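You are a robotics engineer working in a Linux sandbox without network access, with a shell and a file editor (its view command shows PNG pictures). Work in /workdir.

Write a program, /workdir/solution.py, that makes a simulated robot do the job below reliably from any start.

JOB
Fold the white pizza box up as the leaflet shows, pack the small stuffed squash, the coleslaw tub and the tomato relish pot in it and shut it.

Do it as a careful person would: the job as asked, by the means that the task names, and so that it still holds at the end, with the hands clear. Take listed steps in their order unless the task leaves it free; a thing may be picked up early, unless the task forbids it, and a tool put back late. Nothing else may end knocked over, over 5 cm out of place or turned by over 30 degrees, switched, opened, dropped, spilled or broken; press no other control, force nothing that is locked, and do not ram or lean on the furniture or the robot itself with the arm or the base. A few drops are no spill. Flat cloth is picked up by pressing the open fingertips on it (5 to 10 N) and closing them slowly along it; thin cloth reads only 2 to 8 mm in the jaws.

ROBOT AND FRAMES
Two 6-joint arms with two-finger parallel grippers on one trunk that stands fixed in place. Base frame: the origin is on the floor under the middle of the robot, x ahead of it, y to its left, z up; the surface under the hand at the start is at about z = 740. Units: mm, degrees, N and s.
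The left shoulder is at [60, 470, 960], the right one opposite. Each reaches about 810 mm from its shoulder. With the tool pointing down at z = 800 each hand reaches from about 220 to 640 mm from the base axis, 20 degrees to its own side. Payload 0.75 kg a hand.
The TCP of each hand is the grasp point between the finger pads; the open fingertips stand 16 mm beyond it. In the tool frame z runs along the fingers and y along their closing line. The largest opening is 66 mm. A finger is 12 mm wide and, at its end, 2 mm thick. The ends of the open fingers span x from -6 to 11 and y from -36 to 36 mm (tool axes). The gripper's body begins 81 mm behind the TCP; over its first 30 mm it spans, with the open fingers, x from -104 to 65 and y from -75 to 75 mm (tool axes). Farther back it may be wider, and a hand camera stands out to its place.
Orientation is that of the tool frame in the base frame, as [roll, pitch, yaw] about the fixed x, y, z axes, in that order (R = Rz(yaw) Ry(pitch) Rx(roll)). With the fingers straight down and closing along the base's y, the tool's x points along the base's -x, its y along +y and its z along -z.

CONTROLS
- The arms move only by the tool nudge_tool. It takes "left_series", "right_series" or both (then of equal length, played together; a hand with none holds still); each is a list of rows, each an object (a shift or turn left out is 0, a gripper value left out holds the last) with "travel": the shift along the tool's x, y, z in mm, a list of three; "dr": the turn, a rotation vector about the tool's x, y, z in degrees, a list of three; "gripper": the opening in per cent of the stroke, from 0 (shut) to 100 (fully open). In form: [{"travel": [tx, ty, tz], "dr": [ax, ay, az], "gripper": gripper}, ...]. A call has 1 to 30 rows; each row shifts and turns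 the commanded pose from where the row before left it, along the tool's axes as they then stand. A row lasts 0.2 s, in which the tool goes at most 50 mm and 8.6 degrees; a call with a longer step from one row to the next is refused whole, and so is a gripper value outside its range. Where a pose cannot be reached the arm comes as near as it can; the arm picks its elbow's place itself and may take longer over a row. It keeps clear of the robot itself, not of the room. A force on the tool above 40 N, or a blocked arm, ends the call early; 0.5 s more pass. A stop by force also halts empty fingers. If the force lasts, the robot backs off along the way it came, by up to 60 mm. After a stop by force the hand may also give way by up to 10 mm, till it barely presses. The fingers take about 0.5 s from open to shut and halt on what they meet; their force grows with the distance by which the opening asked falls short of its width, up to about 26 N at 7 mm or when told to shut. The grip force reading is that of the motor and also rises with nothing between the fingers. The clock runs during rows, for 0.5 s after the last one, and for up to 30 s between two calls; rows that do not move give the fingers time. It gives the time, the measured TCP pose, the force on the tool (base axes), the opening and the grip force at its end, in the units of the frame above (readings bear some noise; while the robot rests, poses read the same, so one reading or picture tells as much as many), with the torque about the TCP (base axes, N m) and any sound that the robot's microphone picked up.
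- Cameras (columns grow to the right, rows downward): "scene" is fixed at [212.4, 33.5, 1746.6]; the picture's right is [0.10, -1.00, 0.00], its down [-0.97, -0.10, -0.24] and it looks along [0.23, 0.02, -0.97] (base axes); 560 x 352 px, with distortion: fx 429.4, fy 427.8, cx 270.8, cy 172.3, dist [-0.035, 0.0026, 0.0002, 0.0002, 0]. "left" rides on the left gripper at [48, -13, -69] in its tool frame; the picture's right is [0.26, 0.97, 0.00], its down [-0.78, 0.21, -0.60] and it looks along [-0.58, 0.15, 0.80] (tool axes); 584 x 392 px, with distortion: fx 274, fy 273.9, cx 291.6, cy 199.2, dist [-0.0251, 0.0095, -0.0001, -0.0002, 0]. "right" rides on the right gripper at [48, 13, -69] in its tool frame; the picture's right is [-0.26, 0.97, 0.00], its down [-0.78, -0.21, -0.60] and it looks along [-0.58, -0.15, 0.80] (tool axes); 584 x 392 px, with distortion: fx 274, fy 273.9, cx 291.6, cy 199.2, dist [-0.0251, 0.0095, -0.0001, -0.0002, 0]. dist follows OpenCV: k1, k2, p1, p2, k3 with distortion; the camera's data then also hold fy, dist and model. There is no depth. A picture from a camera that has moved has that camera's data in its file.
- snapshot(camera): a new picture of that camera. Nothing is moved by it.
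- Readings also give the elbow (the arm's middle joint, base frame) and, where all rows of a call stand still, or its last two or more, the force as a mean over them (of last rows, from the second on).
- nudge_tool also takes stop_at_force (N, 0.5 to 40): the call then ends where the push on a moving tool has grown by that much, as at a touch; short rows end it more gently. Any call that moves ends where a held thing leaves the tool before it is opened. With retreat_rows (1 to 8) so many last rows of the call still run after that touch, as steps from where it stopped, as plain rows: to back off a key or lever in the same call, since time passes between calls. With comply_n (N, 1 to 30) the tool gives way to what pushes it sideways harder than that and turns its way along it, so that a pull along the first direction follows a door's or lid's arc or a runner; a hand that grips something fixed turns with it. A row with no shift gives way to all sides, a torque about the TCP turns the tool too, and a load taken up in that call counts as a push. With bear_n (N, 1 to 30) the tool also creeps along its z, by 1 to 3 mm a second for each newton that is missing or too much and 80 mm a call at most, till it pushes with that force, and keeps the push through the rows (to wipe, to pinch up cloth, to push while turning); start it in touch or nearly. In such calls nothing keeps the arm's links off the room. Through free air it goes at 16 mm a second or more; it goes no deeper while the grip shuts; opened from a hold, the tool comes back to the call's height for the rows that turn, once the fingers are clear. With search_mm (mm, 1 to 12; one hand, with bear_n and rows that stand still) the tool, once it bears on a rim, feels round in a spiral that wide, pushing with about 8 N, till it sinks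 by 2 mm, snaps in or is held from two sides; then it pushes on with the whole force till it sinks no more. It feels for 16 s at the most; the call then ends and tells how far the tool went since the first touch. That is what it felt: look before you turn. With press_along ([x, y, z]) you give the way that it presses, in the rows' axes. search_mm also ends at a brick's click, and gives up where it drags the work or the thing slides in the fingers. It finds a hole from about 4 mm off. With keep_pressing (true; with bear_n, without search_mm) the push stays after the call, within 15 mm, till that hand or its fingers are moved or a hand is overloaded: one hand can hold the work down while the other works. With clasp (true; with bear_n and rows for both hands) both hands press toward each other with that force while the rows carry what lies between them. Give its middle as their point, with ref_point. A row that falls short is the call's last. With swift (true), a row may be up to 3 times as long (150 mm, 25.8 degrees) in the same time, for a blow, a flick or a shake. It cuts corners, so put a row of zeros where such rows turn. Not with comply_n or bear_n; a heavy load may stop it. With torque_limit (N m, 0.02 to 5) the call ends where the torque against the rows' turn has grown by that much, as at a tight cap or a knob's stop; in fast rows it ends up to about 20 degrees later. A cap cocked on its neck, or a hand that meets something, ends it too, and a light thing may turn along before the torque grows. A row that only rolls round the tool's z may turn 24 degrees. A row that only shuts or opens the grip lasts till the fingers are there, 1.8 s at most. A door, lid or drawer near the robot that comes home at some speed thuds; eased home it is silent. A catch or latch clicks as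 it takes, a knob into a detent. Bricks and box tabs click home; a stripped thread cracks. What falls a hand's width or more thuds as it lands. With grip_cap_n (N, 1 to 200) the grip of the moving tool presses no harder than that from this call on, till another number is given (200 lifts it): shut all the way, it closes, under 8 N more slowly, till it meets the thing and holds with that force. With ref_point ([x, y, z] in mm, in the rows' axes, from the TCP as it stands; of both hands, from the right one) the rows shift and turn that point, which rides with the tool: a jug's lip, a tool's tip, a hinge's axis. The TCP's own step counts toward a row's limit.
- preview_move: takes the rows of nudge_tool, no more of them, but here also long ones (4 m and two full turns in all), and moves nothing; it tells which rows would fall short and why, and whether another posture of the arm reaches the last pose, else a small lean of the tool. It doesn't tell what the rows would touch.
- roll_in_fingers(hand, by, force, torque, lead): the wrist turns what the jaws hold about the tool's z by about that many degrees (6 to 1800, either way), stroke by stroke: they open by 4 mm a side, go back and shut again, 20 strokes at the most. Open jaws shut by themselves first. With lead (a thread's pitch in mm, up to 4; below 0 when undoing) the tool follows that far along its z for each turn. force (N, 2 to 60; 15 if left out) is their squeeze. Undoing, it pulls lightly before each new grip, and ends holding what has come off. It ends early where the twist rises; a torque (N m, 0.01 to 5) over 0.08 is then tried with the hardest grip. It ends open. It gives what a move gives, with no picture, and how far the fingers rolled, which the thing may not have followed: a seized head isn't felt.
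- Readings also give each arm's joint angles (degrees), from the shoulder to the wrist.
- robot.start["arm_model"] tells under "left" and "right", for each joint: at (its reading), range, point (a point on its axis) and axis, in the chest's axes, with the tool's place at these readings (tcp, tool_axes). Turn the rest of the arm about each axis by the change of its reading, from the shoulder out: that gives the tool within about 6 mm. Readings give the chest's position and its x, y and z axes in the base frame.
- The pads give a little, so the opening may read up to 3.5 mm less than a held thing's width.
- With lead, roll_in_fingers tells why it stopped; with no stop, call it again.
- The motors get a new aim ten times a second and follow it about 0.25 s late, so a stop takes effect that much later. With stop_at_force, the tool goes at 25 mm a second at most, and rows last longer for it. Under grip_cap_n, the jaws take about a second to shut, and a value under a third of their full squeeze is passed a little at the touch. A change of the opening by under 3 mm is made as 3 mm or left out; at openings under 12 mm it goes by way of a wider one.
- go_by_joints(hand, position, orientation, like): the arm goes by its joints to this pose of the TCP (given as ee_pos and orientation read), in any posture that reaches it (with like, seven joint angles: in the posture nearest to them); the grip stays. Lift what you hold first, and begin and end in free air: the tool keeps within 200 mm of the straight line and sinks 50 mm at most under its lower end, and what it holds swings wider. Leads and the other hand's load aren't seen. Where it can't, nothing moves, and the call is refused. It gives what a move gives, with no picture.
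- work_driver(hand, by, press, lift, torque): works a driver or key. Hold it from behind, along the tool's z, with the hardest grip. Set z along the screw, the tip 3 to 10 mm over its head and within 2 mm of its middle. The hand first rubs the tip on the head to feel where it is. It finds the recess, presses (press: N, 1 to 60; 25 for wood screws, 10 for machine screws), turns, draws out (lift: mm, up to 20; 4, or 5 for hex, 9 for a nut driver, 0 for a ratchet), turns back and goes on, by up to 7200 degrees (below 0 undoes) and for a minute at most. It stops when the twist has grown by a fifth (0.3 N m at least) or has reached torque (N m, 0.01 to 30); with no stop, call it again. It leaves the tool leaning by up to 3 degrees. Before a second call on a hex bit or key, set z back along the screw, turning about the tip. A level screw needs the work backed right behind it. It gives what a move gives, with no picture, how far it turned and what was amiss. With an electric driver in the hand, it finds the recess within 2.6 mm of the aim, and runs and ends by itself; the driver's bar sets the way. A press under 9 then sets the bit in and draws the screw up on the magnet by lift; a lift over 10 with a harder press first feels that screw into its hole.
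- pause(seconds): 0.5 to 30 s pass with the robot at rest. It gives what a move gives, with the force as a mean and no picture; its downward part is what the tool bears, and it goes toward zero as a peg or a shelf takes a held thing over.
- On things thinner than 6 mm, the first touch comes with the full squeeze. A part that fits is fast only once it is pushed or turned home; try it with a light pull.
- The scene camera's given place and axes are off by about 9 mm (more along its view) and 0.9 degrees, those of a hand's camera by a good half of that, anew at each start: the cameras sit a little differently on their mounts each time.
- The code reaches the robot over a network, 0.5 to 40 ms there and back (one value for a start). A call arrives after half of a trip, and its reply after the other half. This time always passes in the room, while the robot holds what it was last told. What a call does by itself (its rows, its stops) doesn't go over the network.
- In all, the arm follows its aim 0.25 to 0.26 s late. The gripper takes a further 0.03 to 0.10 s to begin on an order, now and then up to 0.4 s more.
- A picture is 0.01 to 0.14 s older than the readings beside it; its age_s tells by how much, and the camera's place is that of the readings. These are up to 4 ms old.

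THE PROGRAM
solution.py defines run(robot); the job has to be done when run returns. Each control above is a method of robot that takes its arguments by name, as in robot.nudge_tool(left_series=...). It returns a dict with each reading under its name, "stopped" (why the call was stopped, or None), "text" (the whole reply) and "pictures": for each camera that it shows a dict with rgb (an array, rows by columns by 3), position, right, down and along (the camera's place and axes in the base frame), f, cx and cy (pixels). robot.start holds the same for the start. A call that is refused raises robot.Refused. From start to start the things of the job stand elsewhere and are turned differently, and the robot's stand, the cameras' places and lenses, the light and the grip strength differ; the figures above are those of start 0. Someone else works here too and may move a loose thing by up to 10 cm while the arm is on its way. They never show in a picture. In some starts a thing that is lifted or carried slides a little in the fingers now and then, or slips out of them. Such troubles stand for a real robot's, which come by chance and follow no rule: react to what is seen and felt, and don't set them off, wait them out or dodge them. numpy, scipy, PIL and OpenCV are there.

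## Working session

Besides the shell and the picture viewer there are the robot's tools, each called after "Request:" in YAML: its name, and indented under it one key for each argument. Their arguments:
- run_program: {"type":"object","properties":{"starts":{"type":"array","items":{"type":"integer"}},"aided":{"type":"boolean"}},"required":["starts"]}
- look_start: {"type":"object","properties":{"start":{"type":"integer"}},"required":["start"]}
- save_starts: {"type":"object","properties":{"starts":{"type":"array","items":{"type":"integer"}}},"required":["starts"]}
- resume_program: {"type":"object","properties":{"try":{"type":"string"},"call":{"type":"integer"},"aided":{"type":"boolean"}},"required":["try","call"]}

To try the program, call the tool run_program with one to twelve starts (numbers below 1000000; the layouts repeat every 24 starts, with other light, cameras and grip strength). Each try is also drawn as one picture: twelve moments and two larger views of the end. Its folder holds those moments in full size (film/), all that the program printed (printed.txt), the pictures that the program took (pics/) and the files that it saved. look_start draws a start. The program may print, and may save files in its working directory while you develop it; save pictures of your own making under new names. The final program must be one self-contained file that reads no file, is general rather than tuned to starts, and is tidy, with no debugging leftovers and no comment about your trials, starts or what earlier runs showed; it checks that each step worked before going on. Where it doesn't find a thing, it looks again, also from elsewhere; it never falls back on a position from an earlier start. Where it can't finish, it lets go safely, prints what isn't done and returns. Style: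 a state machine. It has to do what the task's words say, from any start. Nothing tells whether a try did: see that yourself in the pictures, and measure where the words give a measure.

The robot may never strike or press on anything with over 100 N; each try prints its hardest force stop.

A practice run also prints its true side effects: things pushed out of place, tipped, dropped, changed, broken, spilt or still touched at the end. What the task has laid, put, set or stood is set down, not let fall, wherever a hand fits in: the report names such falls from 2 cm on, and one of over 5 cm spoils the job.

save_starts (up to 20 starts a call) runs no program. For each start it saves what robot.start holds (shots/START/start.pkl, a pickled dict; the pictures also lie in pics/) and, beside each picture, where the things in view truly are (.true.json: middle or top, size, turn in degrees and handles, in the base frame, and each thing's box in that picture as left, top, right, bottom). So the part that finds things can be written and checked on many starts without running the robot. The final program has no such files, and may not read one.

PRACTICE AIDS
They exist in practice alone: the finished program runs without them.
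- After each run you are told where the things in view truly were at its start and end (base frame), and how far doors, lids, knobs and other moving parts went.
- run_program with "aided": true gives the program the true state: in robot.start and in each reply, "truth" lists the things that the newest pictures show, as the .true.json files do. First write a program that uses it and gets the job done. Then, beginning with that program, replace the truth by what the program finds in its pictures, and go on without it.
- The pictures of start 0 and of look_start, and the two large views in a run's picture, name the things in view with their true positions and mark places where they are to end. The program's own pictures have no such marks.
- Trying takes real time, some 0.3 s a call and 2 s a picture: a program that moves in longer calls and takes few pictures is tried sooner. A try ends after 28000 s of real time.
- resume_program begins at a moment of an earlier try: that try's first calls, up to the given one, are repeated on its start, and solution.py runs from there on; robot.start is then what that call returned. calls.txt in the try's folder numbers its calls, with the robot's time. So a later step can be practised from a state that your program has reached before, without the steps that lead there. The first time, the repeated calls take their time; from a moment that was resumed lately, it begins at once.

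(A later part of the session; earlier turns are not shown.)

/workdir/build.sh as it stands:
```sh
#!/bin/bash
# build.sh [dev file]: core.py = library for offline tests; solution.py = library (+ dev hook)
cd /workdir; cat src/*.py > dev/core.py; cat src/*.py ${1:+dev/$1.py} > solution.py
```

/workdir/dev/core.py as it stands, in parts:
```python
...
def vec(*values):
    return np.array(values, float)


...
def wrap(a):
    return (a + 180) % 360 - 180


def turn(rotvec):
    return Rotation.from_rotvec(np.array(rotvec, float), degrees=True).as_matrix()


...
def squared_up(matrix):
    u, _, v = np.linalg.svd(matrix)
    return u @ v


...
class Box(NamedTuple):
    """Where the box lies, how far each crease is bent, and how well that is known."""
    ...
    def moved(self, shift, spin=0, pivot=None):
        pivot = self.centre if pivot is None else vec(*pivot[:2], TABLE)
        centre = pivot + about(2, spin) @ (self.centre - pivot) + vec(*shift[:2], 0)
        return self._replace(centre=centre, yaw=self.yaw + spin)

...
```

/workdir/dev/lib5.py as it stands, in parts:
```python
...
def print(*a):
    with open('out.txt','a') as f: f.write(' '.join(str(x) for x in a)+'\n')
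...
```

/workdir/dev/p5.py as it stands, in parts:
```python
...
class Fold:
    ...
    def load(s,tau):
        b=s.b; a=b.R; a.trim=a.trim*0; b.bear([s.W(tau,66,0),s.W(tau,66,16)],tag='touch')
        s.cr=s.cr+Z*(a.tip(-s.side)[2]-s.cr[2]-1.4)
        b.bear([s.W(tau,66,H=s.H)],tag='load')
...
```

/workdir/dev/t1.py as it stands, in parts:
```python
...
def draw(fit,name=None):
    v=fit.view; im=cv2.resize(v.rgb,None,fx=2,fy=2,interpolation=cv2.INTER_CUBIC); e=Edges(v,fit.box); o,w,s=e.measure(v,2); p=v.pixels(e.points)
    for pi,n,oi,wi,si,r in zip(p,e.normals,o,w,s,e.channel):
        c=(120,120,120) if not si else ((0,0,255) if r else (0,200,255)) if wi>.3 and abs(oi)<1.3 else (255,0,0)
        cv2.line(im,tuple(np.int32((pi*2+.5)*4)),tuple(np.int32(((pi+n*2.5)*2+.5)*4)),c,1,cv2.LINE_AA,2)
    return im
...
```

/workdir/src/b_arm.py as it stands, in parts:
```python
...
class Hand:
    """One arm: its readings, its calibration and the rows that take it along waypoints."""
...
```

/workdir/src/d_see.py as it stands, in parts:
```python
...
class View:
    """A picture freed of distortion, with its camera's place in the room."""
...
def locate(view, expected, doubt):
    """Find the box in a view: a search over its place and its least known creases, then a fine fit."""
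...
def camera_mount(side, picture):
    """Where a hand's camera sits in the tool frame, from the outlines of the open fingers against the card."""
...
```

```bash
cd /workdir; for n in 24 25 28 33 34 35 36 37 38 39 40 41 42 43 44 45 46 47; do echo "#### e$n"; cat dev/e$n.py; done; cat mk.sh last.sh mont.py dev/t1.py
```

```text
#### e24
def side(b,sx):
    C,B=box(b); L=Fold(b,C+B@[101.5*sx,0,1.4],B@[sx,0,0],48.6)
    r=L.ratchet(132); L.shift(L.far(r)); L.sweep(165,30,8); L.leave()
def main(b):
    b.snap('scene'); b.go(right=[(b.R.goal[0]+[10,0,20],None)],free=True)
    drag(b,(425,-225),0)
    side(b,-1); side(b,1)
    b.snap('right')
#### e25
def main(b):
    b.snap('scene'); b.snap('right'); b.go(right=[(b.R.goal[0]+[10,0,20],None)],free=True)
    for sx,sy in((1,1),(1,-1),(-1,-1),(-1,1)): ear(b,sx,sy,end=115)
    b.snap('right')
    C,B=box(b); L=Fold(b,C+B@[-10,135.6,1.4],B@[0,1,0],53,1,soft=12)
    L.land(L.far(0),-2.3); L.stroke(0,135); L.follow(6); L.shift(L.far(20)); L.hold=5; L.stroke(20,135); L.leave()
    b.snap('right')
#### e28
def front(b,X=-10):
    C,B=box(b); L=Fold(b,C+B@[X,86.6,1.4],B@[0,1,0],51,1)
    L.land(11,-2.3,14); L.stroke(0,88)
    C,B=box(b); L.cr=np.r_[(C+B@[X,86.6,1.4])[:2],L.cr[2]]; L.shift(L.far(20))
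    top=45; ts=np.linspace(0,top,10); path=[(t,L.span(min(86,L.stuck(20,t),t+45),t)) for t in ts]
    b.bear([L.W(*path[0],H=2,g=path[0][1]-11)]*3,grip_cap_n=10,tag='grip')
    b.bear([L.W(t,w-2,H=2,g=w-11) for t,w in path[1:]],tag='stroke')
    C,B=box(b); print('a',(L.cr-b.R.tip(-1))@L.out,(C+B@[X,86.6,1.4]-b.R.tip(-1))@L.out)
    L.a=(C+B@[X,86.6,1.4]-b.R.tip(-1))@L.out-1; L.follow(1)
    if not b.bear([L.W(t,L.span(86,t),H=3) for t in (45,40,33,26)],2,tag='up',grip_cap_n=14): return
    b.bear([L.W(t,L.span(88,t),H=4) for t in (19,12,6,3)],2,tag='unset'); b.pause(8)
    b.go(right=[L.W(3,40,18),L.W(3,66,14)],tag='open')
    b.go(right=[L.W(3,66,0),L.W(-5,66,0,5,a=L.a-4),L.W(-20,66,0,70,a=L.a-30),L.W(-20,66,0,100,a=L.a-45)],tag='left',free=True)
def lock(b,al,de,X=-10,r=30,slide=12):
    C,B=box(b); out=B@[0,1,0]; ax=np.cross(out,Z); R=frame(-Z,out)
    y0=86.6+49*cosd(al)+r*cosd(de)+2.4*sind(de); z0=1.4+49*sind(al)+r*sind(de)-2.4*cosd(de)
    def W(y,z,tau,w,V=0,H=0,g=None): return at(C+B@[X,y,z],rv(ax*tau)@R,w,-1,-Z*V-out*H,g)
    print('y0',y0,z0)
    b.go(right=[W(y0+22,z0+35,-20,66),W(y0+12,z0+2,-20,66)],free=True,tag='pre')
    b.go(right=[W(y0,z0,-20,66,0),W(88-slide*.3,66,-20,66,3,2)],step=6,tag='1',grip_cap_n=200)
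    b.go(right=[W(76-slide*.7,61,-20,60,5,3)],step=6,tag='2')
    b.go(right=[W(63-slide,54,-20,50,7,4)],step=6,tag='3')
    b.go(right=[W(58-slide,47,-14,42,12,4)],step=6,tag='4')
    if b.R.F[2]>28: return
    b.go(right=[W(56-slide,39,-5,37,14,2)],step=6,tag='5')
    if b.R.F[2]>28: return
    b.go(right=[W(57-slide,24,8,31,12)],step=6,tag='6')
    if b.R.F[2]>28: return
    b.go(right=[W(65-slide,14,8,22,8)],step=6,tag='7')
    b.go(right=[W(77-slide,12,7,8,4,g=0)]*4,step=6,tag='8')
    b.go(right=[W(72-slide,14,3,20)],tag='open'); b.go(right=[W(60-slide,14,0,44),W(60-slide,85,0,44),W(50,100,0,66)],tag='up',free=True)
def main(b):
    b.snap('right'); b.go(right=[(b.R.goal[0]+[10,0,20],None,55)],free=True)
    front(b)
    b.snap('right')
    if angle(b,'front wall')<40: return
    lock(b,angle(b,'front wall'),angle(b,'front wall')+angle(b,'wall top')+angle(b,'inner wall'))
    b.snap('right')
#### e33
def main(b):
    b.snap('right'); b.go(right=[(b.R.goal[0]+[10,10,25],None,66)],free=True)
    al=angle(b,'front wall'); de=al+angle(b,'wall top')+angle(b,'inner wall'); X=-10; r=46; a=b.R
    C,B=box(b); out=B@[0,1,0]; ax=np.cross(out,Z); R=frame(-Z,out)
    y0=86.6+49*cosd(al)+r*cosd(de)+2.4*sind(de); z0=1.4+49*sind(al)+r*sind(de)-2.4*cosd(de)
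    def W(y,z,tau,w,V=0,H=0,g=None,side=-1): return at(C+B@[X,y,z],rv(ax*tau)@R,w,side,-Z*V-out*H,g)
    def G(w,tag,cap=200,step=6):
        b.go(right=w,step=step,tag=tag,grip_cap_n=cap); c,Q=box(b); print('     tips in box',Q.T@(a.tip(-1)-c),Q.T@(a.tip(1)-c))
    def here(side): return (B.T@(a.tip(side)-C))[1:]
    b.go(right=[W(y0+22,z0+35,-20,66),W(y0+12,z0+2,-20,66)],free=True,tag='pre')
    G([W(y0,z0,-20,66,0),W(85,76,-20,66,1,1),W(60,68,-20,66,2,1)],'2')
    G([W(40,58,-15,66,4,2),W(36,52,-12,66,14,3)],'jam')
    y,z=here(-1); a.settle(14); z=z
    G([W(y,z,-12,w,14,2) for w in (60,54,48,44,40,40,40,40)],'feel',cap=4)
    wc=a.op
    G([W(y,z,-12,wc+4,14,2),W(y,z,7,wc+4,14,2),W(y,z,7,wc-7,14,2),W(y,z,7,wc-7,14,2),W(y,z,0,wc-7,16,2)],'land')
    w=wc-7; y,z=here(1); z-=0
    G([W(y,z,-3,w,24,6,side=1),W(y-3,z,-12,w,24,9,side=1)],'shift')
    G([W(y-8,z,-24,w,24,9,side=1)]*4,'free')
    G([W(y-8,z,0,w,24,8,side=1)],'flat')
    G([W(y-8,z,18,w,24,6,side=1)],'roll')
    G([W(y-8,z,35,w,24,4,side=1)],'roll2')
    y,z=here(-1); a.settle(16); w=a.op
    G([W(y,z,33,w+7,14,0),W(y,z,33,w+7,14,0),W(y,z,20,w+3,14,0),W(y,z,7,w-4,14,0)],'hang')
    y,z=here(1); w=a.op
    G([W(y,z-5,7,w-8,12,side=1),W(y,z-9,7,w-16,10,side=1)],'pinch')
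    G([W(y,z-11,7,w-22,8,side=1),W(y,z-12,7,10,6,side=1)],'pinch2')
    G([W(y,z-12,7,8,6,side=1,g=0)]*5,'squeeze'); print(b.last['text'][:600]); b.snap('right')
    G([W(y+4,z-12,5,24,0,side=1)]*3,'open'); G([W(y+6,z+70,5,30,0,side=1)],'up',step=20); b.pause(3); b.snap('right')
#### e34
def main(b):
    b.snap('right'); b.go(right=[(b.R.goal[0]+[10,10,25],None,66)],free=True)
    al=angle(b,'front wall'); de=al+angle(b,'wall top')+angle(b,'inner wall'); X=-10; r=46; a=b.R
    C,B=box(b); out=B@[0,1,0]; ax=np.cross(out,Z); R=frame(-Z,out)
    y0=86.6+49*cosd(al)+r*cosd(de)+2.4*sind(de); z0=1.4+49*sind(al)+r*sind(de)-2.4*cosd(de)
    def W(y,z,tau,w,V=0,H=0,g=None,side=-1): return at(C+B@[X,y,z],rv(ax*tau)@R,w,side,-Z*V-out*H,g)
    def G(w,tag,cap=200,step=6):
        b.go(right=w,step=step,tag=tag,grip_cap_n=cap); c,Q=box(b); print('     tips in box',Q.T@(a.tip(-1)-c),Q.T@(a.tip(1)-c))
    def here(side): return (B.T@(a.tip(side)-C))[1:]
    b.go(right=[W(y0+22,z0+35,-20,66),W(y0+12,z0+2,-20,66)],free=True,tag='pre')
    G([W(y0,z0,-20,66,0),W(85,76,-20,66,1,1),W(60,68,-20,66,2,1)],'2')
    G([W(40,58,-15,66,4,2),W(36,52,-12,66,14,3)],'jam')
    y,z=here(-1); a.settle(14); z=z
    G([W(y,z,-12,w,14,2) for w in (60,54,48,44,40,40,40,40)],'feel',cap=4)
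    wc=a.op
    G([W(y,z,-12,wc+4,14,2),W(y,z,7,wc+4,14,2),W(y,z,7,wc-7,14,2),W(y,z,7,wc-7,14,2),W(y,z,0,wc-7,16,2)],'land')
    w=wc-7; y,z=here(1); z-=0
    G([W(y,z,-3,w,24,6,side=1),W(y-3,z,-12,w,24,9,side=1)],'shift')
    G([W(y-7,z,-16,w,24,9,side=1)]*2,'free')
    G([W(y-7,z,0,w,22,7,side=1),W(y-7,z,8,w,18,5,side=1)],'flat')
    y,z=here(-1); a.settle(14); w=a.op
    G([W(y,z-2,18,w,13,2),W(y,z-2,18,w+16,13,2),W(y,z-2,18,w+16,13,2),W(y,z-4,0,w+12,13,2)],'over')
    y,z=here(-1); print('y z',y,z); r=np.hypot(w-2,0); y0=y+np.sqrt(max(1,r*r-(51.8-z)**2))
    def A(de,tau,V,m=0,g=None): return W(y0+r*cosd(de)+1.4*sind(de),50.4+r*sind(de)-1.4*cosd(de),tau,8.2-r*cosd(de)-1.4*sind(de)+m,V,0,g)
    G([A(210,0,13,2),A(220,1,13,1)],'220')
    G([A(230,2,12,0),A(240,2,11,-1)],'240')
    G([A(250,3,9,-2),A(260,4,7,-2)],'260')
    G([A(270,5,6,0,0)]*5,'squeeze'); print([l for l in b.last['text'].split('\n') if 'sound' in l]); b.snap('right')
    G([A(270,5,0,14)]*3,'open'); b.go(right=[(a.goal[0]+Z*80,None,30)],tag='up',step=20); b.pause(3); b.snap('right')
#### e35
def main(b):
    a=b.R; C,B=box(b); out=B@[0,1,0]; ax=np.cross(out,Z); p0,R0=a.pose(); t0=a.tip()
    a.grip=0
    def G(z,tau,tag):
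        b.go(right=[at(t0+Z*z,rv(ax*tau)@R0,25,0,g=0)]*4,step=4,turn=4,tag=tag,grip_cap_n=200); print('   ',[angle(b,n) for n in('front wall','wall top','inner wall')],[l for l in b.last['text'].split('\n') if 'sound' in l])
    b.snap('right')
    G(6,0,'up6'); G(14,0,'up14'); G(14,-8,'t-8'); G(14,-16,'t-16'); G(14,0,'t0'); G(14,8,'t8'); G(14,-8,'t-8'); G(14,0,'t0')
    b.snap('right')
#### e36
def main(b):
    a=b.R; a.grip=0
    b.go(right=[(a.goal[0]-Z*6,None,8)],tag='dn'); b.go(right=[(a.goal[0],None,30)],tag='open'); b.go(right=[(a.goal[0]+Z*110,None,66)],tag='up'); b.snap('right'); b.pause(10)
    b.go(right=[(a.goal[0]+[-60,-60,60],None,66)],tag='up'); b.snap('right')
    b.go(right=[(a.goal[0]+[0,-150,0],None,66)],tag='up'); b.snap('right'); b.snap('scene')
#### e37
def main(b):
    b.snap('scene')
    for sx in (-1,1):
        C,B=box(b); L=Fold(b,C+B@[97.3*sx,-232,1.4],B@[sx,0,0],40.2,H=1)
        L.land(L.far(0),-2.3); L.stroke(0,90); L.follow(5); L.shift(L.far(24)); L.stroke(24,92); L.leave(); b.snap('right')
    C,B=box(b); L=Fold(b,C+B@[0,-298.7,1.4],B@[0,-1,0],40.5,H=1)
    L.ratchet(135); L.shift(46); L.sweep(175,24,8); L.leave(); b.snap('right')
#### e38
def main(b):
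    b.snap('scene'); slide(b,(400,-100)); b.snap('scene')
    C,B=box(b); L=Fold2(b,C+B@[97.3,-232,1.4],B@[1,0,0],40.2,H=2)
    L.first(); L.stroke(0,90); L.follow(5); L.shift(L.far(30)); L.stroke(30,95,top=33); L.leave(); b.snap('right')
    C,B=box(b); L=Fold2(b,C+B@[0,-298.7,1.4],B@[0,-1,0],40.5,H=2)
    L.first(); L.stroke(0,90); L.follow(5); L.shift(L.far(30)); L.stroke(30,135); L.follow(3); L.shift(46); L.sweep(175,24,8); L.leave(); b.snap('right')
#### e39
def main(b):
    b.snap('scene'); slide(b,(425,-115),4); b.snap('scene')
    over(b,'right lid wing',(-97.3,-232),(-1,0),40.2,170)
    over(b,'left lid wing',(97.3,-232),(1,0),40.2,170)
    over(b,'lid flap',(0,-298.7),(0,-1),40.5,178)
#### e40
def main(b):
    b.snap('scene')
    C,B=box(b); L=Fold2(b,C+B@[97.3,-232,1.4],B@[1,0,0],40.2,H=2); L.land(44,0,6)
    C,B=box(b); L.a=(C+B@[97.3,-232,0]-b.R.tip(-L.side))@L.out; L.follow(0); print('a',L.a)
    pts=[(15,62),(28,54)]+[L.arc(p,27) for p in np.linspace(110,168,6)]
    b.bear([L.W(t,w,21,H=2) for t,w in pts],tag='sweep',grip_cap_n=200); b.pause(8)
    b.go(right=[L.W(t,min(66,w+3),18) for t,w in pts[-2::-1]]+[L.W(3,66,14)],turn=8,tag='back'); L.leave()
    anchor(b); lift(b); b.snap('scene')
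#### e41
def main(b):
    b.snap('scene')
    anchor(b,-60,10,16,18); lift(b); b.snap('scene')
#### e42
def main(b):
    b.L.settle(16); b.L.width=b.L.grip=0; b.snap('scene'); shut(b); b.snap('right')
#### e43
def main(b):
    b.snap('scene'); slide(b,(425,-115),4); b.snap('scene'); ear2(b,1); ear2(b,-1); b.snap('scene')
    wing(b,'right lid wing',-1); b.snap('scene'); wing(b,'left lid wing',1); flap(b)
    b.go(right=[(b.R.goal[0]+[0,0,50],None)],free=True); b.snap('scene')
#### e44
def main(b):
    b.snap('scene')
    anchor(b,-20,5,28,18); raise_lid(b); crease(b); b.snap('scene')
#### e45
def main(b):
    b.snap('scene')
    clasp(b); press(b); b.snap('scene')
#### e46
def main(b):
    b.snap('scene')
    pack(b,'tomato relish pot',(22,-12),36,28); b.snap('scene'); pack(b,'coleslaw tub',(48,42),24,36)
    b.go(left=[([330,200,900],None)],free=True); b.snap('scene')
    turnbox(b,(460,-70),-80); b.snap('scene')
#### e47
def main(b):
    b.snap('scene'); clasp2(b); press(b); b.snap('scene')
#!/bin/bash
cd /workdir; cat dev/lib5.py dev/p3.py dev/p5.py dev/p6.py dev/p7.py dev/p8.py dev/p9.py dev/$1.py > solution.py
#!/bin/bash
# show out.txt of last run and montage of its pictures
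cd /workdir; d=$(ls -d runs/* | tail -1); echo $d; cat $d/out.txt; python3 mont.py ${1:-3} ${2:-0.8} $(ls $d/pics/*.png | grep -v '/000_')
import sys,numpy as np,cv2,glob
from PIL import Image
# usage: mont.py ncol scale files...
nc=int(sys.argv[1]); sc=float(sys.argv[2]); ims=[]
for f in sys.argv[3:]:
    im=np.array(Image.open(f).convert('RGB'))
    if 'left' in f.split('/')[-1] or 'right' in f.split('/')[-1]: im=im[::-1,::-1].copy()
    im=cv2.resize(im,None,fx=sc,fy=sc,interpolation=cv2.INTER_CUBIC if sc>1 else cv2.INTER_AREA)
    cv2.putText(im,f.split('/')[-1][:-4],(5,18),0,0.55,(255,0,0),2); ims.append(im)
H=max(i.shape[0] for i in ims); W=max(i.shape[1] for i in ims)
out=np.zeros((H*((len(ims)+nc-1)//nc),W*nc,3),np.uint8)
for k,im in enumerate(ims): out[k//nc*H:k//nc*H+im.shape[0],k%nc*W:k%nc*W+im.shape[1]]=im
Image.fromarray(out).save('/workdir/v/m.png')
from core import *
import pickle,time
np.set_printoptions(precision=1,suppress=True,linewidth=200)
def draw(fit,name=None):
    v=fit.view; im=cv2.resize(v.rgb,None,fx=2,fy=2,interpolation=cv2.INTER_CUBIC); e=Edges(v,fit.box); o,w,s=e.measure(v,2); p=v.pixels(e.points)
    for pi,n,oi,wi,si,r in zip(p,e.normals,o,w,s,e.channel):
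        c=(120,120,120) if not si else ((0,0,255) if r else (0,200,255)) if wi>.3 and abs(oi)<1.3 else (255,0,0)
        cv2.line(im,tuple(np.int32((pi*2+.5)*4)),tuple(np.int32(((pi+n*2.5)*2+.5)*4)),c,1,cv2.LINE_AA,2)
    return im
if __name__=='__main__':
  res=[]
  for st in (0,7,18,22):
    D=pickle.load(open(f'../runs/083_start{st}/data.pkl','rb')); t=[t for d in D for t in d['truth'] or [] if t['name']=='white pizza box'][0]
    box=Box(vec(*t['centre'][:2],740),wrap(t['yaw']-180)); print(st,box[:2]); M={}
    for d in D:
        if d['cam']=='scene' or d['op']<60: continue
        s=1 if d['cam']=='right' else -1; e,a,q=camera_mount(s,d['pic']); M.setdefault(s,[]).append((q,e,a)); 0 and print('  ',d['tag'],e,np.round(rotvec(M[s][0][2].T@a),2).tolist(),round(q,2))
    for d in D:
        if d['cam']=='scene' or d['tag'][1] not in '012345678': continue
        s=1 if d['cam']=='right' else -1; _,e,a=max(M[s],key=lambda m:m[0]); t0=time.time()
        v=View(d['pic'],d['tcp']+d['axes']@e,d['axes']@a,d['tcp']); f=max((locate(v.nudged(0,(a,b)),box,(12,3,6,3)) for a in(-4,0,4) for b in(-4,0,4)),key=lambda f:f.score); f=refine(f.view,f.box._replace(doubts=box.doubts*.3,angles=box.angles),f.box,(30,10,30,10),(4,3,2))
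        Q=about(2,box.yaw-f.box.yaw); tcp=box.centre+Q@(f.view.pivot-f.box.centre); ax=Q@f.view.axes@a.T
        0 and print(d['tag'],'%.0f %.2f %.2f'%(f.score,f.share,f.blur),'dp',tcp-d['tcp'],'dR',rotvec(ax@d['axes'].T),'q',inverse(s,d['tcp'],d['axes']),'%.2fs'%(time.time()-t0))
        res.append((st,s,d['tcp'],d['axes'],tcp,ax,f.share,f.blur,d['tag'])); cv2.imwrite(f"../v/f{st}_{d['tag']}.png",draw(f)[::-1,::-1,::-1])
  pickle.dump(res,open('cal.pkl','wb'))
```

```bash
cd /workdir; ls runs/*/shots.pkl | tr '\n' ' '; cd dev; python3 - <<'E'
import pickle
S=pickle.load(open('../runs/082_start12/shots.pkl','rb'))
for c,p,r in S: print(c,[ (t['name'][16:] or t['name'],t.get('now')) for t in r['truth']])
print(S[0][2]['truth'][:3])
print(S[0][2]['text'][:1500])
E
cat t2.py t3.py
```

```text
runs/030_start12/shots.pkl runs/031_start12/shots.pkl runs/032_start12/shots.pkl runs/033_start12/shots.pkl runs/034_start12/shots.pkl runs/035_start12/shots.pkl runs/036_start12/shots.pkl runs/037_start12/shots.pkl runs/038_start12/shots.pkl runs/039_start12/shots.pkl runs/040_start12/shots.pkl runs/041_start12/shots.pkl runs/042_start12/shots.pkl runs/043_start12/shots.pkl runs/044_start12/shots.pkl runs/045_start12/shots.pkl runs/046_start12/shots.pkl runs/047_start12/shots.pkl runs/048_start12/shots.pkl runs/049_start12/shots.pkl runs/050_start12/shots.pkl runs/051_start12/shots.pkl runs/052_start12/shots.pkl runs/053_start12/shots.pkl runs/054_start12/shots.pkl runs/055_start12/shots.pkl runs/056_start12/shots.pkl runs/057_start12/shots.pkl runs/058_start12/shots.pkl runs/059_start12/shots.pkl runs/060_start12/shots.pkl runs/061_start12/shots.pkl runs/062_start12/shots.pkl runs/063_start12/shots.pkl runs/064_start12/shots.pkl runs/065_start12/shots.pkl runs/066_start12/shots.pkl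 runs/067_start12/shots.pkl runs/068_start12/shots.pkl runs/069_start12/shots.pkl runs/070_start12/shots.pkl runs/071_start12/shots.pkl runs/072_start12/shots.pkl runs/073_start12/shots.pkl runs/074_start12/shots.pkl runs/075_start12/shots.pkl runs/076_start12/shots.pkl runs/077_start12/shots.pkl runs/078_start12/shots.pkl runs/079_start12/shots.pkl runs/080_start12/shots.pkl runs/081_start12/shots.pkl runs/082_start12/shots.pkl scene [('white pizza box', None), ('uash', None), ('inside', None), ('coleslaw tub', None), ('t', None), ('right lid wing', 34.9), ('left lid wing', 40.5), ('lid flap', 103.6), ('left side', 88.7), ('wall top', 82.4), ('lid', 30.2), ('left back ear', 97.7), ('inner wall', 96.7), ('front wall', 89.4), ('right side', 88.8), ('ard', None)]
left [('white pizza box', None), ('uash', None), ('inside', None), ('coleslaw tub', None), ('t', None), ('left lid wing', 97.9), ('right lid wing', 98.4), ('left side', 89.4), ('right side', 90.5), ('lid flap', 103.4), ('wall top', 82.4), ('inner wall', 96.7), ('front wall', 89.5), ('lid', 58.8), ('left back ear', 101.4), ('right back ear', 107.0)]
right [('white pizza box', None), ('uash', None), ('inside', None), ('coleslaw tub', None), ('t', None), ('left lid wing', 97.9), ('right lid wing', 98.4), ('left side', 89.4), ('right side', 90.5), ('lid flap', 103.4), ('wall top', 82.4), ('inner wall', 96.7), ('front wall', 89.5), ('lid', 58.8), ('left back ear', 101.4), ('right back ear', 107.0)]
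left [('white pizza box', None), ('uash', None), ('inside', None), ('coleslaw tub', None), ('t', None), ('left side', 91.6), ('right side', 91.0), ('left lid wing', 90.4), ('right lid wing', 89.2), ('ard', None), ('inner wall', 96.6), ('wall top', 82.4), ('lid flap', 103.2), ('lid', 76.0), ('left back ear', 91.3), ('right back ear', 90.8)]
right [('white pizza box', None), ('uash', None), ('inside', None), ('coleslaw tub', None), ('t', None), ('left side', 91.6), ('right side', 91.0), ('left lid wing', 90.3), ('right lid wing', 89.2), ('ard', None), ('inner wall', 96.6), ('wall top', 82.4), ('lid flap', 103.2), ('lid', 76.0), ('left back ear', 91.3), ('right back ear', 90.8)]
scene [('white pizza box', None), ('inside', None), ('wall top', 82.6), ('lid', 94.4), ('inner wall', 96.5), ('left lid wing', 87.9), ('left side', 90.5), ('ard', None), ('back wall', 88.3), ('right lid wing', 87.9), ('right side', 89.8), ('t', None)]
[{'name': 'white pizza box', 'centre': [465.0, -69.0, 741.0], 'size': [203.0, 173.0, 3.0], 'yaw': 101.0, 'tilt': 0, 'foot_top_z': [740.0, 743.0]}, {'name': 'small stuffed squash', 'centre': [451.0, -19.0, 761.0], 'size': [56.0, 125.0, 37.0], 'yaw': 100.0, 'tilt': 0, 'foot_top_z': [743.0, 780.0]}, {'name': 'white pizza box inside', 'top': [463.0, -70.0, 743.0], 'size': [176.0, 136.0], 'yaw': 101.0}]
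time_s: 716.9
left_ee_pos: [327.4, 203.1, 911.5]
left_orientation: [-179.9, 25.0, 127.4]
left_contact_force: [1.6, -2.1, -0.7]
left_moment: [0.07, 0.01, -0.03]
left_opening: 65.9
left_gripper_force: 0.0
left_joint angles: [42.7, -2.4, 0.0, 126.8, 8.2, 31.3, -16.1]
left_elbow: [95.0, 438.0, 1262.0]
right_ee_pos: [515.3, -167.2, 984.3]
right_orientation: [165.4, 23.5, -167.2]
right_contact_force: [2.8, 3.0, -1.1]
right_moment: [-0.04, -0.08, -0.01]
right_opening: 40.2
right_gripper_force: 0.0
right_joint angles: [31.2, 21.0, 0.0, 80.0, 8.5, 52.7, 11.7]
right_elbow: [199.0, -386.1, 1218.8]
right joints allow a turn about the tool's z of: [160.0, -180.0]
chest position: [0.1, -0.1, 960.3]
chest axes: [[1.0, 0.0, 0.0], [0.0, 1.0, 0.0], [0.0, 0.0, 1.0]]
stops so far: 3, the hardest at 50 N
from core import *
import pickle
np.set_printoptions(precision=1,suppress=True,linewidth=200)
res=[r for r in pickle.load(open('cal.pkl','rb')) if r[7]<2.5]
def pred(r,x):
    s=r[1]; q=inverse(s,r[2],r[3]); p,R=forward(s,q+x[12:18]+x[18:24]*q/90)
    return p+x[:3]+R@x[6:9]+np.cross(np.radians(x[24:27]),p-vec(400,-150,800)),turn(x[3:6])@R@turn(x[9:12])
for name,sig in dict(const=[9,9,3,.5,0,0,0],joint=[20,0,3,.5,3,0,0],both=[20,4,3,.5,2,0,0],gain=[20,4,3,.5,2,1,0],lin=[9,9,3,.5,0,0,2],all=[20,4,3,.5,2,1,2]).items():
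  S=np.repeat(sig,[3,3,3,3,6,6,3])+1e-6; E=[]
  for st in (0,7,18,22):
    D=[r for r in res if r[0]==st and r[1]==1]
    def e(r,x): p,R=pred(r,x); return np.r_[r[4]-p,3*rotvec(r[5]@R.T)]
    def fit(D): return least_squares(lambda u:np.concatenate([e(r,u*S) for r in D]+[u*.7]),np.zeros(27))
    o=fit(D); E+=[e(r,fit(D[:i]+D[i+1:]).x*S) for i,r in enumerate(D)]
    print('   ',st,np.round(np.sqrt(np.mean(o.fun[:-27]**2)),2),(o.x*S)[S>1e-3])
  print(name,np.sqrt(np.mean(np.square(E),0))/[1,1,1,3,3,3])
from t1 import *
import json
ims=[]
for st in range(24):
    s=pickle.load(open(f'../shots/{st}/start.pkl','rb')); b=json.load(open(f'../shots/{st}/pics/000_scene.true.json'))['things'][0]; p=s['pictures']['scene']; t0=time.time()
    v=View(p,vec(*p['position']),squared_up(np.array([p['right'],p['down'],p['along']]).T),vec(420,-150,740))
    f=locate(v,Box(vec(420,-150,740),0),(110,24,10,1))
    print(st,'%.0f %.2f %.1f'%(f.score,f.share,f.blur),f.box.centre[:2]-b['centre'][:2],round(wrap(f.box.yaw-b['yaw']+180),1),v.eye,'%.1fs'%(time.time()-t0))
    v=f.view; xs,ys=np.meshgrid(np.arange(900,100,-4.),np.arange(500,-900,-4.),indexing='ij'); off=f.box.centre[:2]-b['centre'][:2]
    px=v.pixels(np.stack([xs+off[0],ys+off[1],0*xs+740],-1)).astype('f4'); im=cv2.remap(v.rgb,px[...,0],px[...,1],1)
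    for x in range(200,900,100): im[(900-x)//4,::5]=(255,0,0) if x==400 else 0
    for y in range(-800,500,100): im[::5,(500-y)//4]=(255,0,0) if y==0 else 0
    cv2.putText(im,str(st),(5,20),0,.7,(255,0,0),2); ims.append(im)
cv2.imwrite('../v/m.png',np.vstack([np.hstack(ims[i:i+4]) for i in range(0,24,4)])[...,::-1])
```

```bash
cd /workdir; ./build.sh; cd dev; cat > t5.py <<'E'
from t1 import *
import sys
NAMES={'right side':1,'left side':2,'right front ear':3,'left front ear':4,'right back ear':5,'left back ear':6,'front wall':7,'wall top':8,'inner wall':9,'back wall':10,'lid':11,'right lid wing':12,'left lid wing':13,'lid flap':14}
def tbox(truth,prev):
    T={t['name'][16:]:t for t in truth if t['name'].startswith('white')}; a=prev.angles.copy()
    for n,i in NAMES.items():
        if n in T: a[i]=T[n]['now']
    if '' in T: return Box(vec(*T['']['centre'][:2],740),wrap(T['']['yaw']-180),a)
    return prev._replace(angles=a)
if __name__=='__main__':
  s0=pickle.load(open('../shots/12/start.pkl','rb')); M={}
  S=pickle.load(open('../runs/040_start12/shots.pkl','rb'))
  M[1]=max((camera_mount(1,p) for c,p,r in S+pickle.load(open('../runs/046_start12/shots.pkl','rb')) if c=='right' and r['right_opening']>65),key=lambda m:m[0]); print(M)
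  box=Box(vec(0,0,740),0); ims=[]; rng=np.random.default_rng(0)
  for run in sys.argv[1:]:
    for k,(c,p,r) in enumerate(pickle.load(open(f'../runs/{run}_start12/shots.pkl','rb'))):
        box=tbox(r['truth'],box)
        if c=='left': continue
        if c=='scene': v=View(p,vec(*p['position']),squared_up(np.array([p['right'],p['down'],p['along']]).T),box.centre); doubt=(15,3,10,1)
        else:
            h=Hand('right',r); tcp,ax=h.reading; tcp=tcp+[.4,.6,-1.3]; ax=turn([1.1,.44,-2.36])@ax; e,a=M[1][1]; v=View(p,tcp+ax@e,ax@a,tcp); doubt=(12,3,2,1)
        d=np.where(box.angles>8,4.,1); exp=box.moved(rng.normal(0,8,2),rng.normal(0,2))._replace(angles=box.angles+d*rng.normal(0,1,15)*(np.arange(15)>0),doubts=d)
        t0=time.time(); f=locate(v,exp,doubt)
        print(run,k,c,'%.0f %.2f %.1f'%(f.score,f.share,f.blur),(f.box.centre-box.centre)[:2],round(f.box.yaw-box.yaw,1),' '.join('%d:%.0f%+.0f(%.1f)'%(i,box.angles[i],f.box.angles[i]-box.angles[i],f.box.doubts[i]) for i in range(15) if d[i]>1 and f.box.doubts[i]<3.3),'%.1fs'%(time.time()-t0))
        cv2.imwrite(f'../v/g{run}_{k}.png',draw(f)[::-1,::-1,::-1] if c!='scene' else draw(f)[...,::-1])
E
python3 t5.py 040 046 052 054 058 069 072 073 079 082
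```

```text
{1: (np.float64(1.0), (array([ 42.8,  13.2, -69.7]), array([[-0.3, -0.8, -0.6],
       [ 1. , -0.2, -0.1],
       [-0. , -0.6,  0.8]])))}
040 0 scene 86 0.74 1.1 [11.4 12.2] 0.3  0.1s
040 1 right 51 0.80 1.9 [1.2 2.6] 0.1 2:87-0(0.6) 0.1s
046 0 right 12 0.43 1.7 [1.8 2.7] -0.3 2:85+2(1.0) 3:69+5(1.3) 4:67+1(0.6) 0.2s
046 1 right 54 0.87 2.3 [1.8 1.9] 0.2 1:79-5(2.1) 2:80-2(1.2) 6:64-1(2.9) 7:42+0(1.3) 8:62-2(1.6) 0.3s
046 2 right 23 0.74 3.0 [0.9 1.9] 1.0 2:90-1(1.1) 7:76+1(2.2) 8:97-1(1.9) 0.2s
052 0 right 55 0.86 2.4 [3.7 1.7] -0.0 1:79+2(2.3) 2:80+1(1.3) 5:61-5(2.5) 6:64-3(3.0) 7:42-0(1.4) 8:62+1(1.7) 0.3s
052 1 right 8 0.64 4.5 [0.4 3.4] -0.3 2:90+0(2.8) 0.2s
052 2 right -7 0.18 12.4 [-10.1   4. ] 0.1  0.2s
054 0 right 33 0.65 3.6 [ 4.9 -0.9] -0.1 2:90+1(0.8) 3:90-5(2.1) 4:67+6(3.1) 7:90-3(1.8) 0.3s
054 1 right 98 0.72 1.3 [-1.9 -1. ] -0.1 1:89+0(0.4) 2:90+0(0.6) 3:90+7(1.4) 5:61-0(0.6) 6:64-0(1.3) 7:90+0(0.6) 8:81-1(2.8) 9:98+0(2.7) 0.3s
054 2 right 153 0.90 1.1 [-1.9 -0.4] -0.3 1:89-0(0.5) 2:90+1(0.7) 5:61-1(0.6) 6:64-1(0.6) 7:90+1(0.6) 8:81-6(3.0) 9:98+2(2.6) 0.3s
054 3 scene 43 0.73 2.6 [12. 15.] -0.7 1:89-3(2.2) 2:90+3(1.9) 5:61-0(3.0) 7:90+1(1.9) 0.3s
058 0 scene 51 0.72 2.6 [11.2 12.9] 0.2 1:89+0(2.0) 2:90-2(2.0) 5:61-1(2.8) 6:64+4(3.3) 7:90+2(1.8) 12:55-4(3.0) 0.4s
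058 1 scene 49 0.78 2.8 [12.9 14.2] -0.7 2:90+0(2.2) 6:64-2(2.7) 7:90+5(1.9) 0.3s
058 2 right 67 0.79 1.4 [-0.7  0.7] 0.9 2:90+0(0.5) 6:64-1(1.1) 7:90+1(1.8) 8:82-1(3.0) 9:97-4(3.0) 13:29-1(1.8) 0.3s
058 3 right 39 0.92 3.6 [4.  0.6] 1.1 13:29-2(3.0) 14:69-0(1.0) 0.1s
069 0 scene 58 0.71 2.1 [12.1 11.1] 0.7 1:89-0(2.0) 2:90+0(1.8) 3:90-4(3.2) 5:101-1(2.8) 7:90-0(1.6) 13:49-0(3.1) 14:103+1(2.0) 0.4s
069 1 scene 66 0.77 2.1 [12.4 10.4] -0.1 1:89-1(1.9) 2:90-1(1.8) 6:98-0(3.0) 7:90-1(1.6) 13:49-5(3.2) 14:103+1(2.0) 0.4s
069 2 scene 68 0.75 2.2 [11.3 12.3] 0.0 1:89-0(2.0) 2:90-0(1.8) 6:97-2(2.9) 7:90+1(1.8) 13:49-4(3.2) 14:103-0(2.0) 0.4s
072 0 scene 71 0.77 2.6 [11.7  8.7] -0.5 1:89-0(1.8) 2:90-1(1.9) 3:90+7(3.3) 6:98+7(2.8) 7:90-2(1.7) 10:48+1(2.4) 11:31-1(2.8) 12:35+1(2.8) 13:40+3(3.1) 0.5s
073 0 scene 73 0.79 2.6 [11.   9.5] -0.5 1:89-0(1.9) 2:90-3(1.6) 5:101-2(3.3) 6:98+4(2.8) 7:90-1(1.6) 10:48+4(2.3) 11:31-4(2.8) 12:35-1(2.8) 13:40+2(3.0) 0.5s
073 1 scene 70 0.79 3.5 [5.7 8.8] -0.3 1:89-2(2.0) 2:92+2(2.1) 5:101-5(3.1) 7:90-5(2.2) 8:82+1(3.2) 9:97+3(3.0) 10:45+0(2.6) 11:30+1(3.2) 12:35-1(3.1) 13:40+2(3.1) 0.5s
079 0 scene 47 0.69 2.6 [11.9  9.4] -0.2 1:89-1(2.3) 2:89+0(1.9) 4:67+10(3.1) 6:98+5(2.8) 7:90-2(1.9) 10:47+0(2.4) 11:31-0(2.8) 12:35+4(2.8) 13:40-0(3.0) 0.5s
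079 3 scene 49 0.72 2.7 [ 9.2 12.8] -0.6 1:89+1(1.9) 2:89+0(2.6) 3:90-4(2.8) 5:101+5(3.3) 7:90+5(1.8) 10:47-3(2.4) 11:31+3(2.8) 12:35-2(2.9) 0.5s
079 6 scene 67 0.76 2.5 [11.2  9.5] 0.2 1:89-7(2.0) 2:89+1(1.8) 5:101+2(2.9) 6:98+5(2.6) 7:89-1(1.8) 10:46+3(2.4) 11:30-3(2.8) 12:35+1(2.7) 13:40+2(3.1) 0.5s
079 7 scene 33 0.61 4.2 [-19.3   5.2] 0.6 1:89-1(2.2) 2:89-1(2.3) 7:89-5(2.9) 10:46+4(2.6) 11:30+4(3.2) 0.4s
082 0 scene 55 0.73 3.6 [0.6 6.5] -0.1 1:89-3(2.2) 2:89+3(2.2) 7:89-12(2.6) 8:82+4(3.3) 9:97+4(3.1) 10:46+5(2.6) 11:30-4(3.2) 12:35+0(3.0) 0.5s
082 2 right -12 0.09 3.6 [-3.1  0. ] 2.3 2:89+1(0.9) 8:82+4(3.1) 9:97-4(2.8) 0.3s
082 4 right -9 0.03 10.7 [11.6  1.9] -0.1  0.3s
082 5 scene 48 0.85 3.1 [ 7.2 10.8] 0.1 1:90+1(1.6) 2:90+1(2.8) 7:90-4(2.0) 10:88+2(2.1) 11:94-3(2.1) 0.5s
```

```bash
cd /workdir; python3 mont.py 2 0.7 v/g046_0.png v/g046_1.png v/g054_1.png v/g058_2.png
```

```text
(no output)
```

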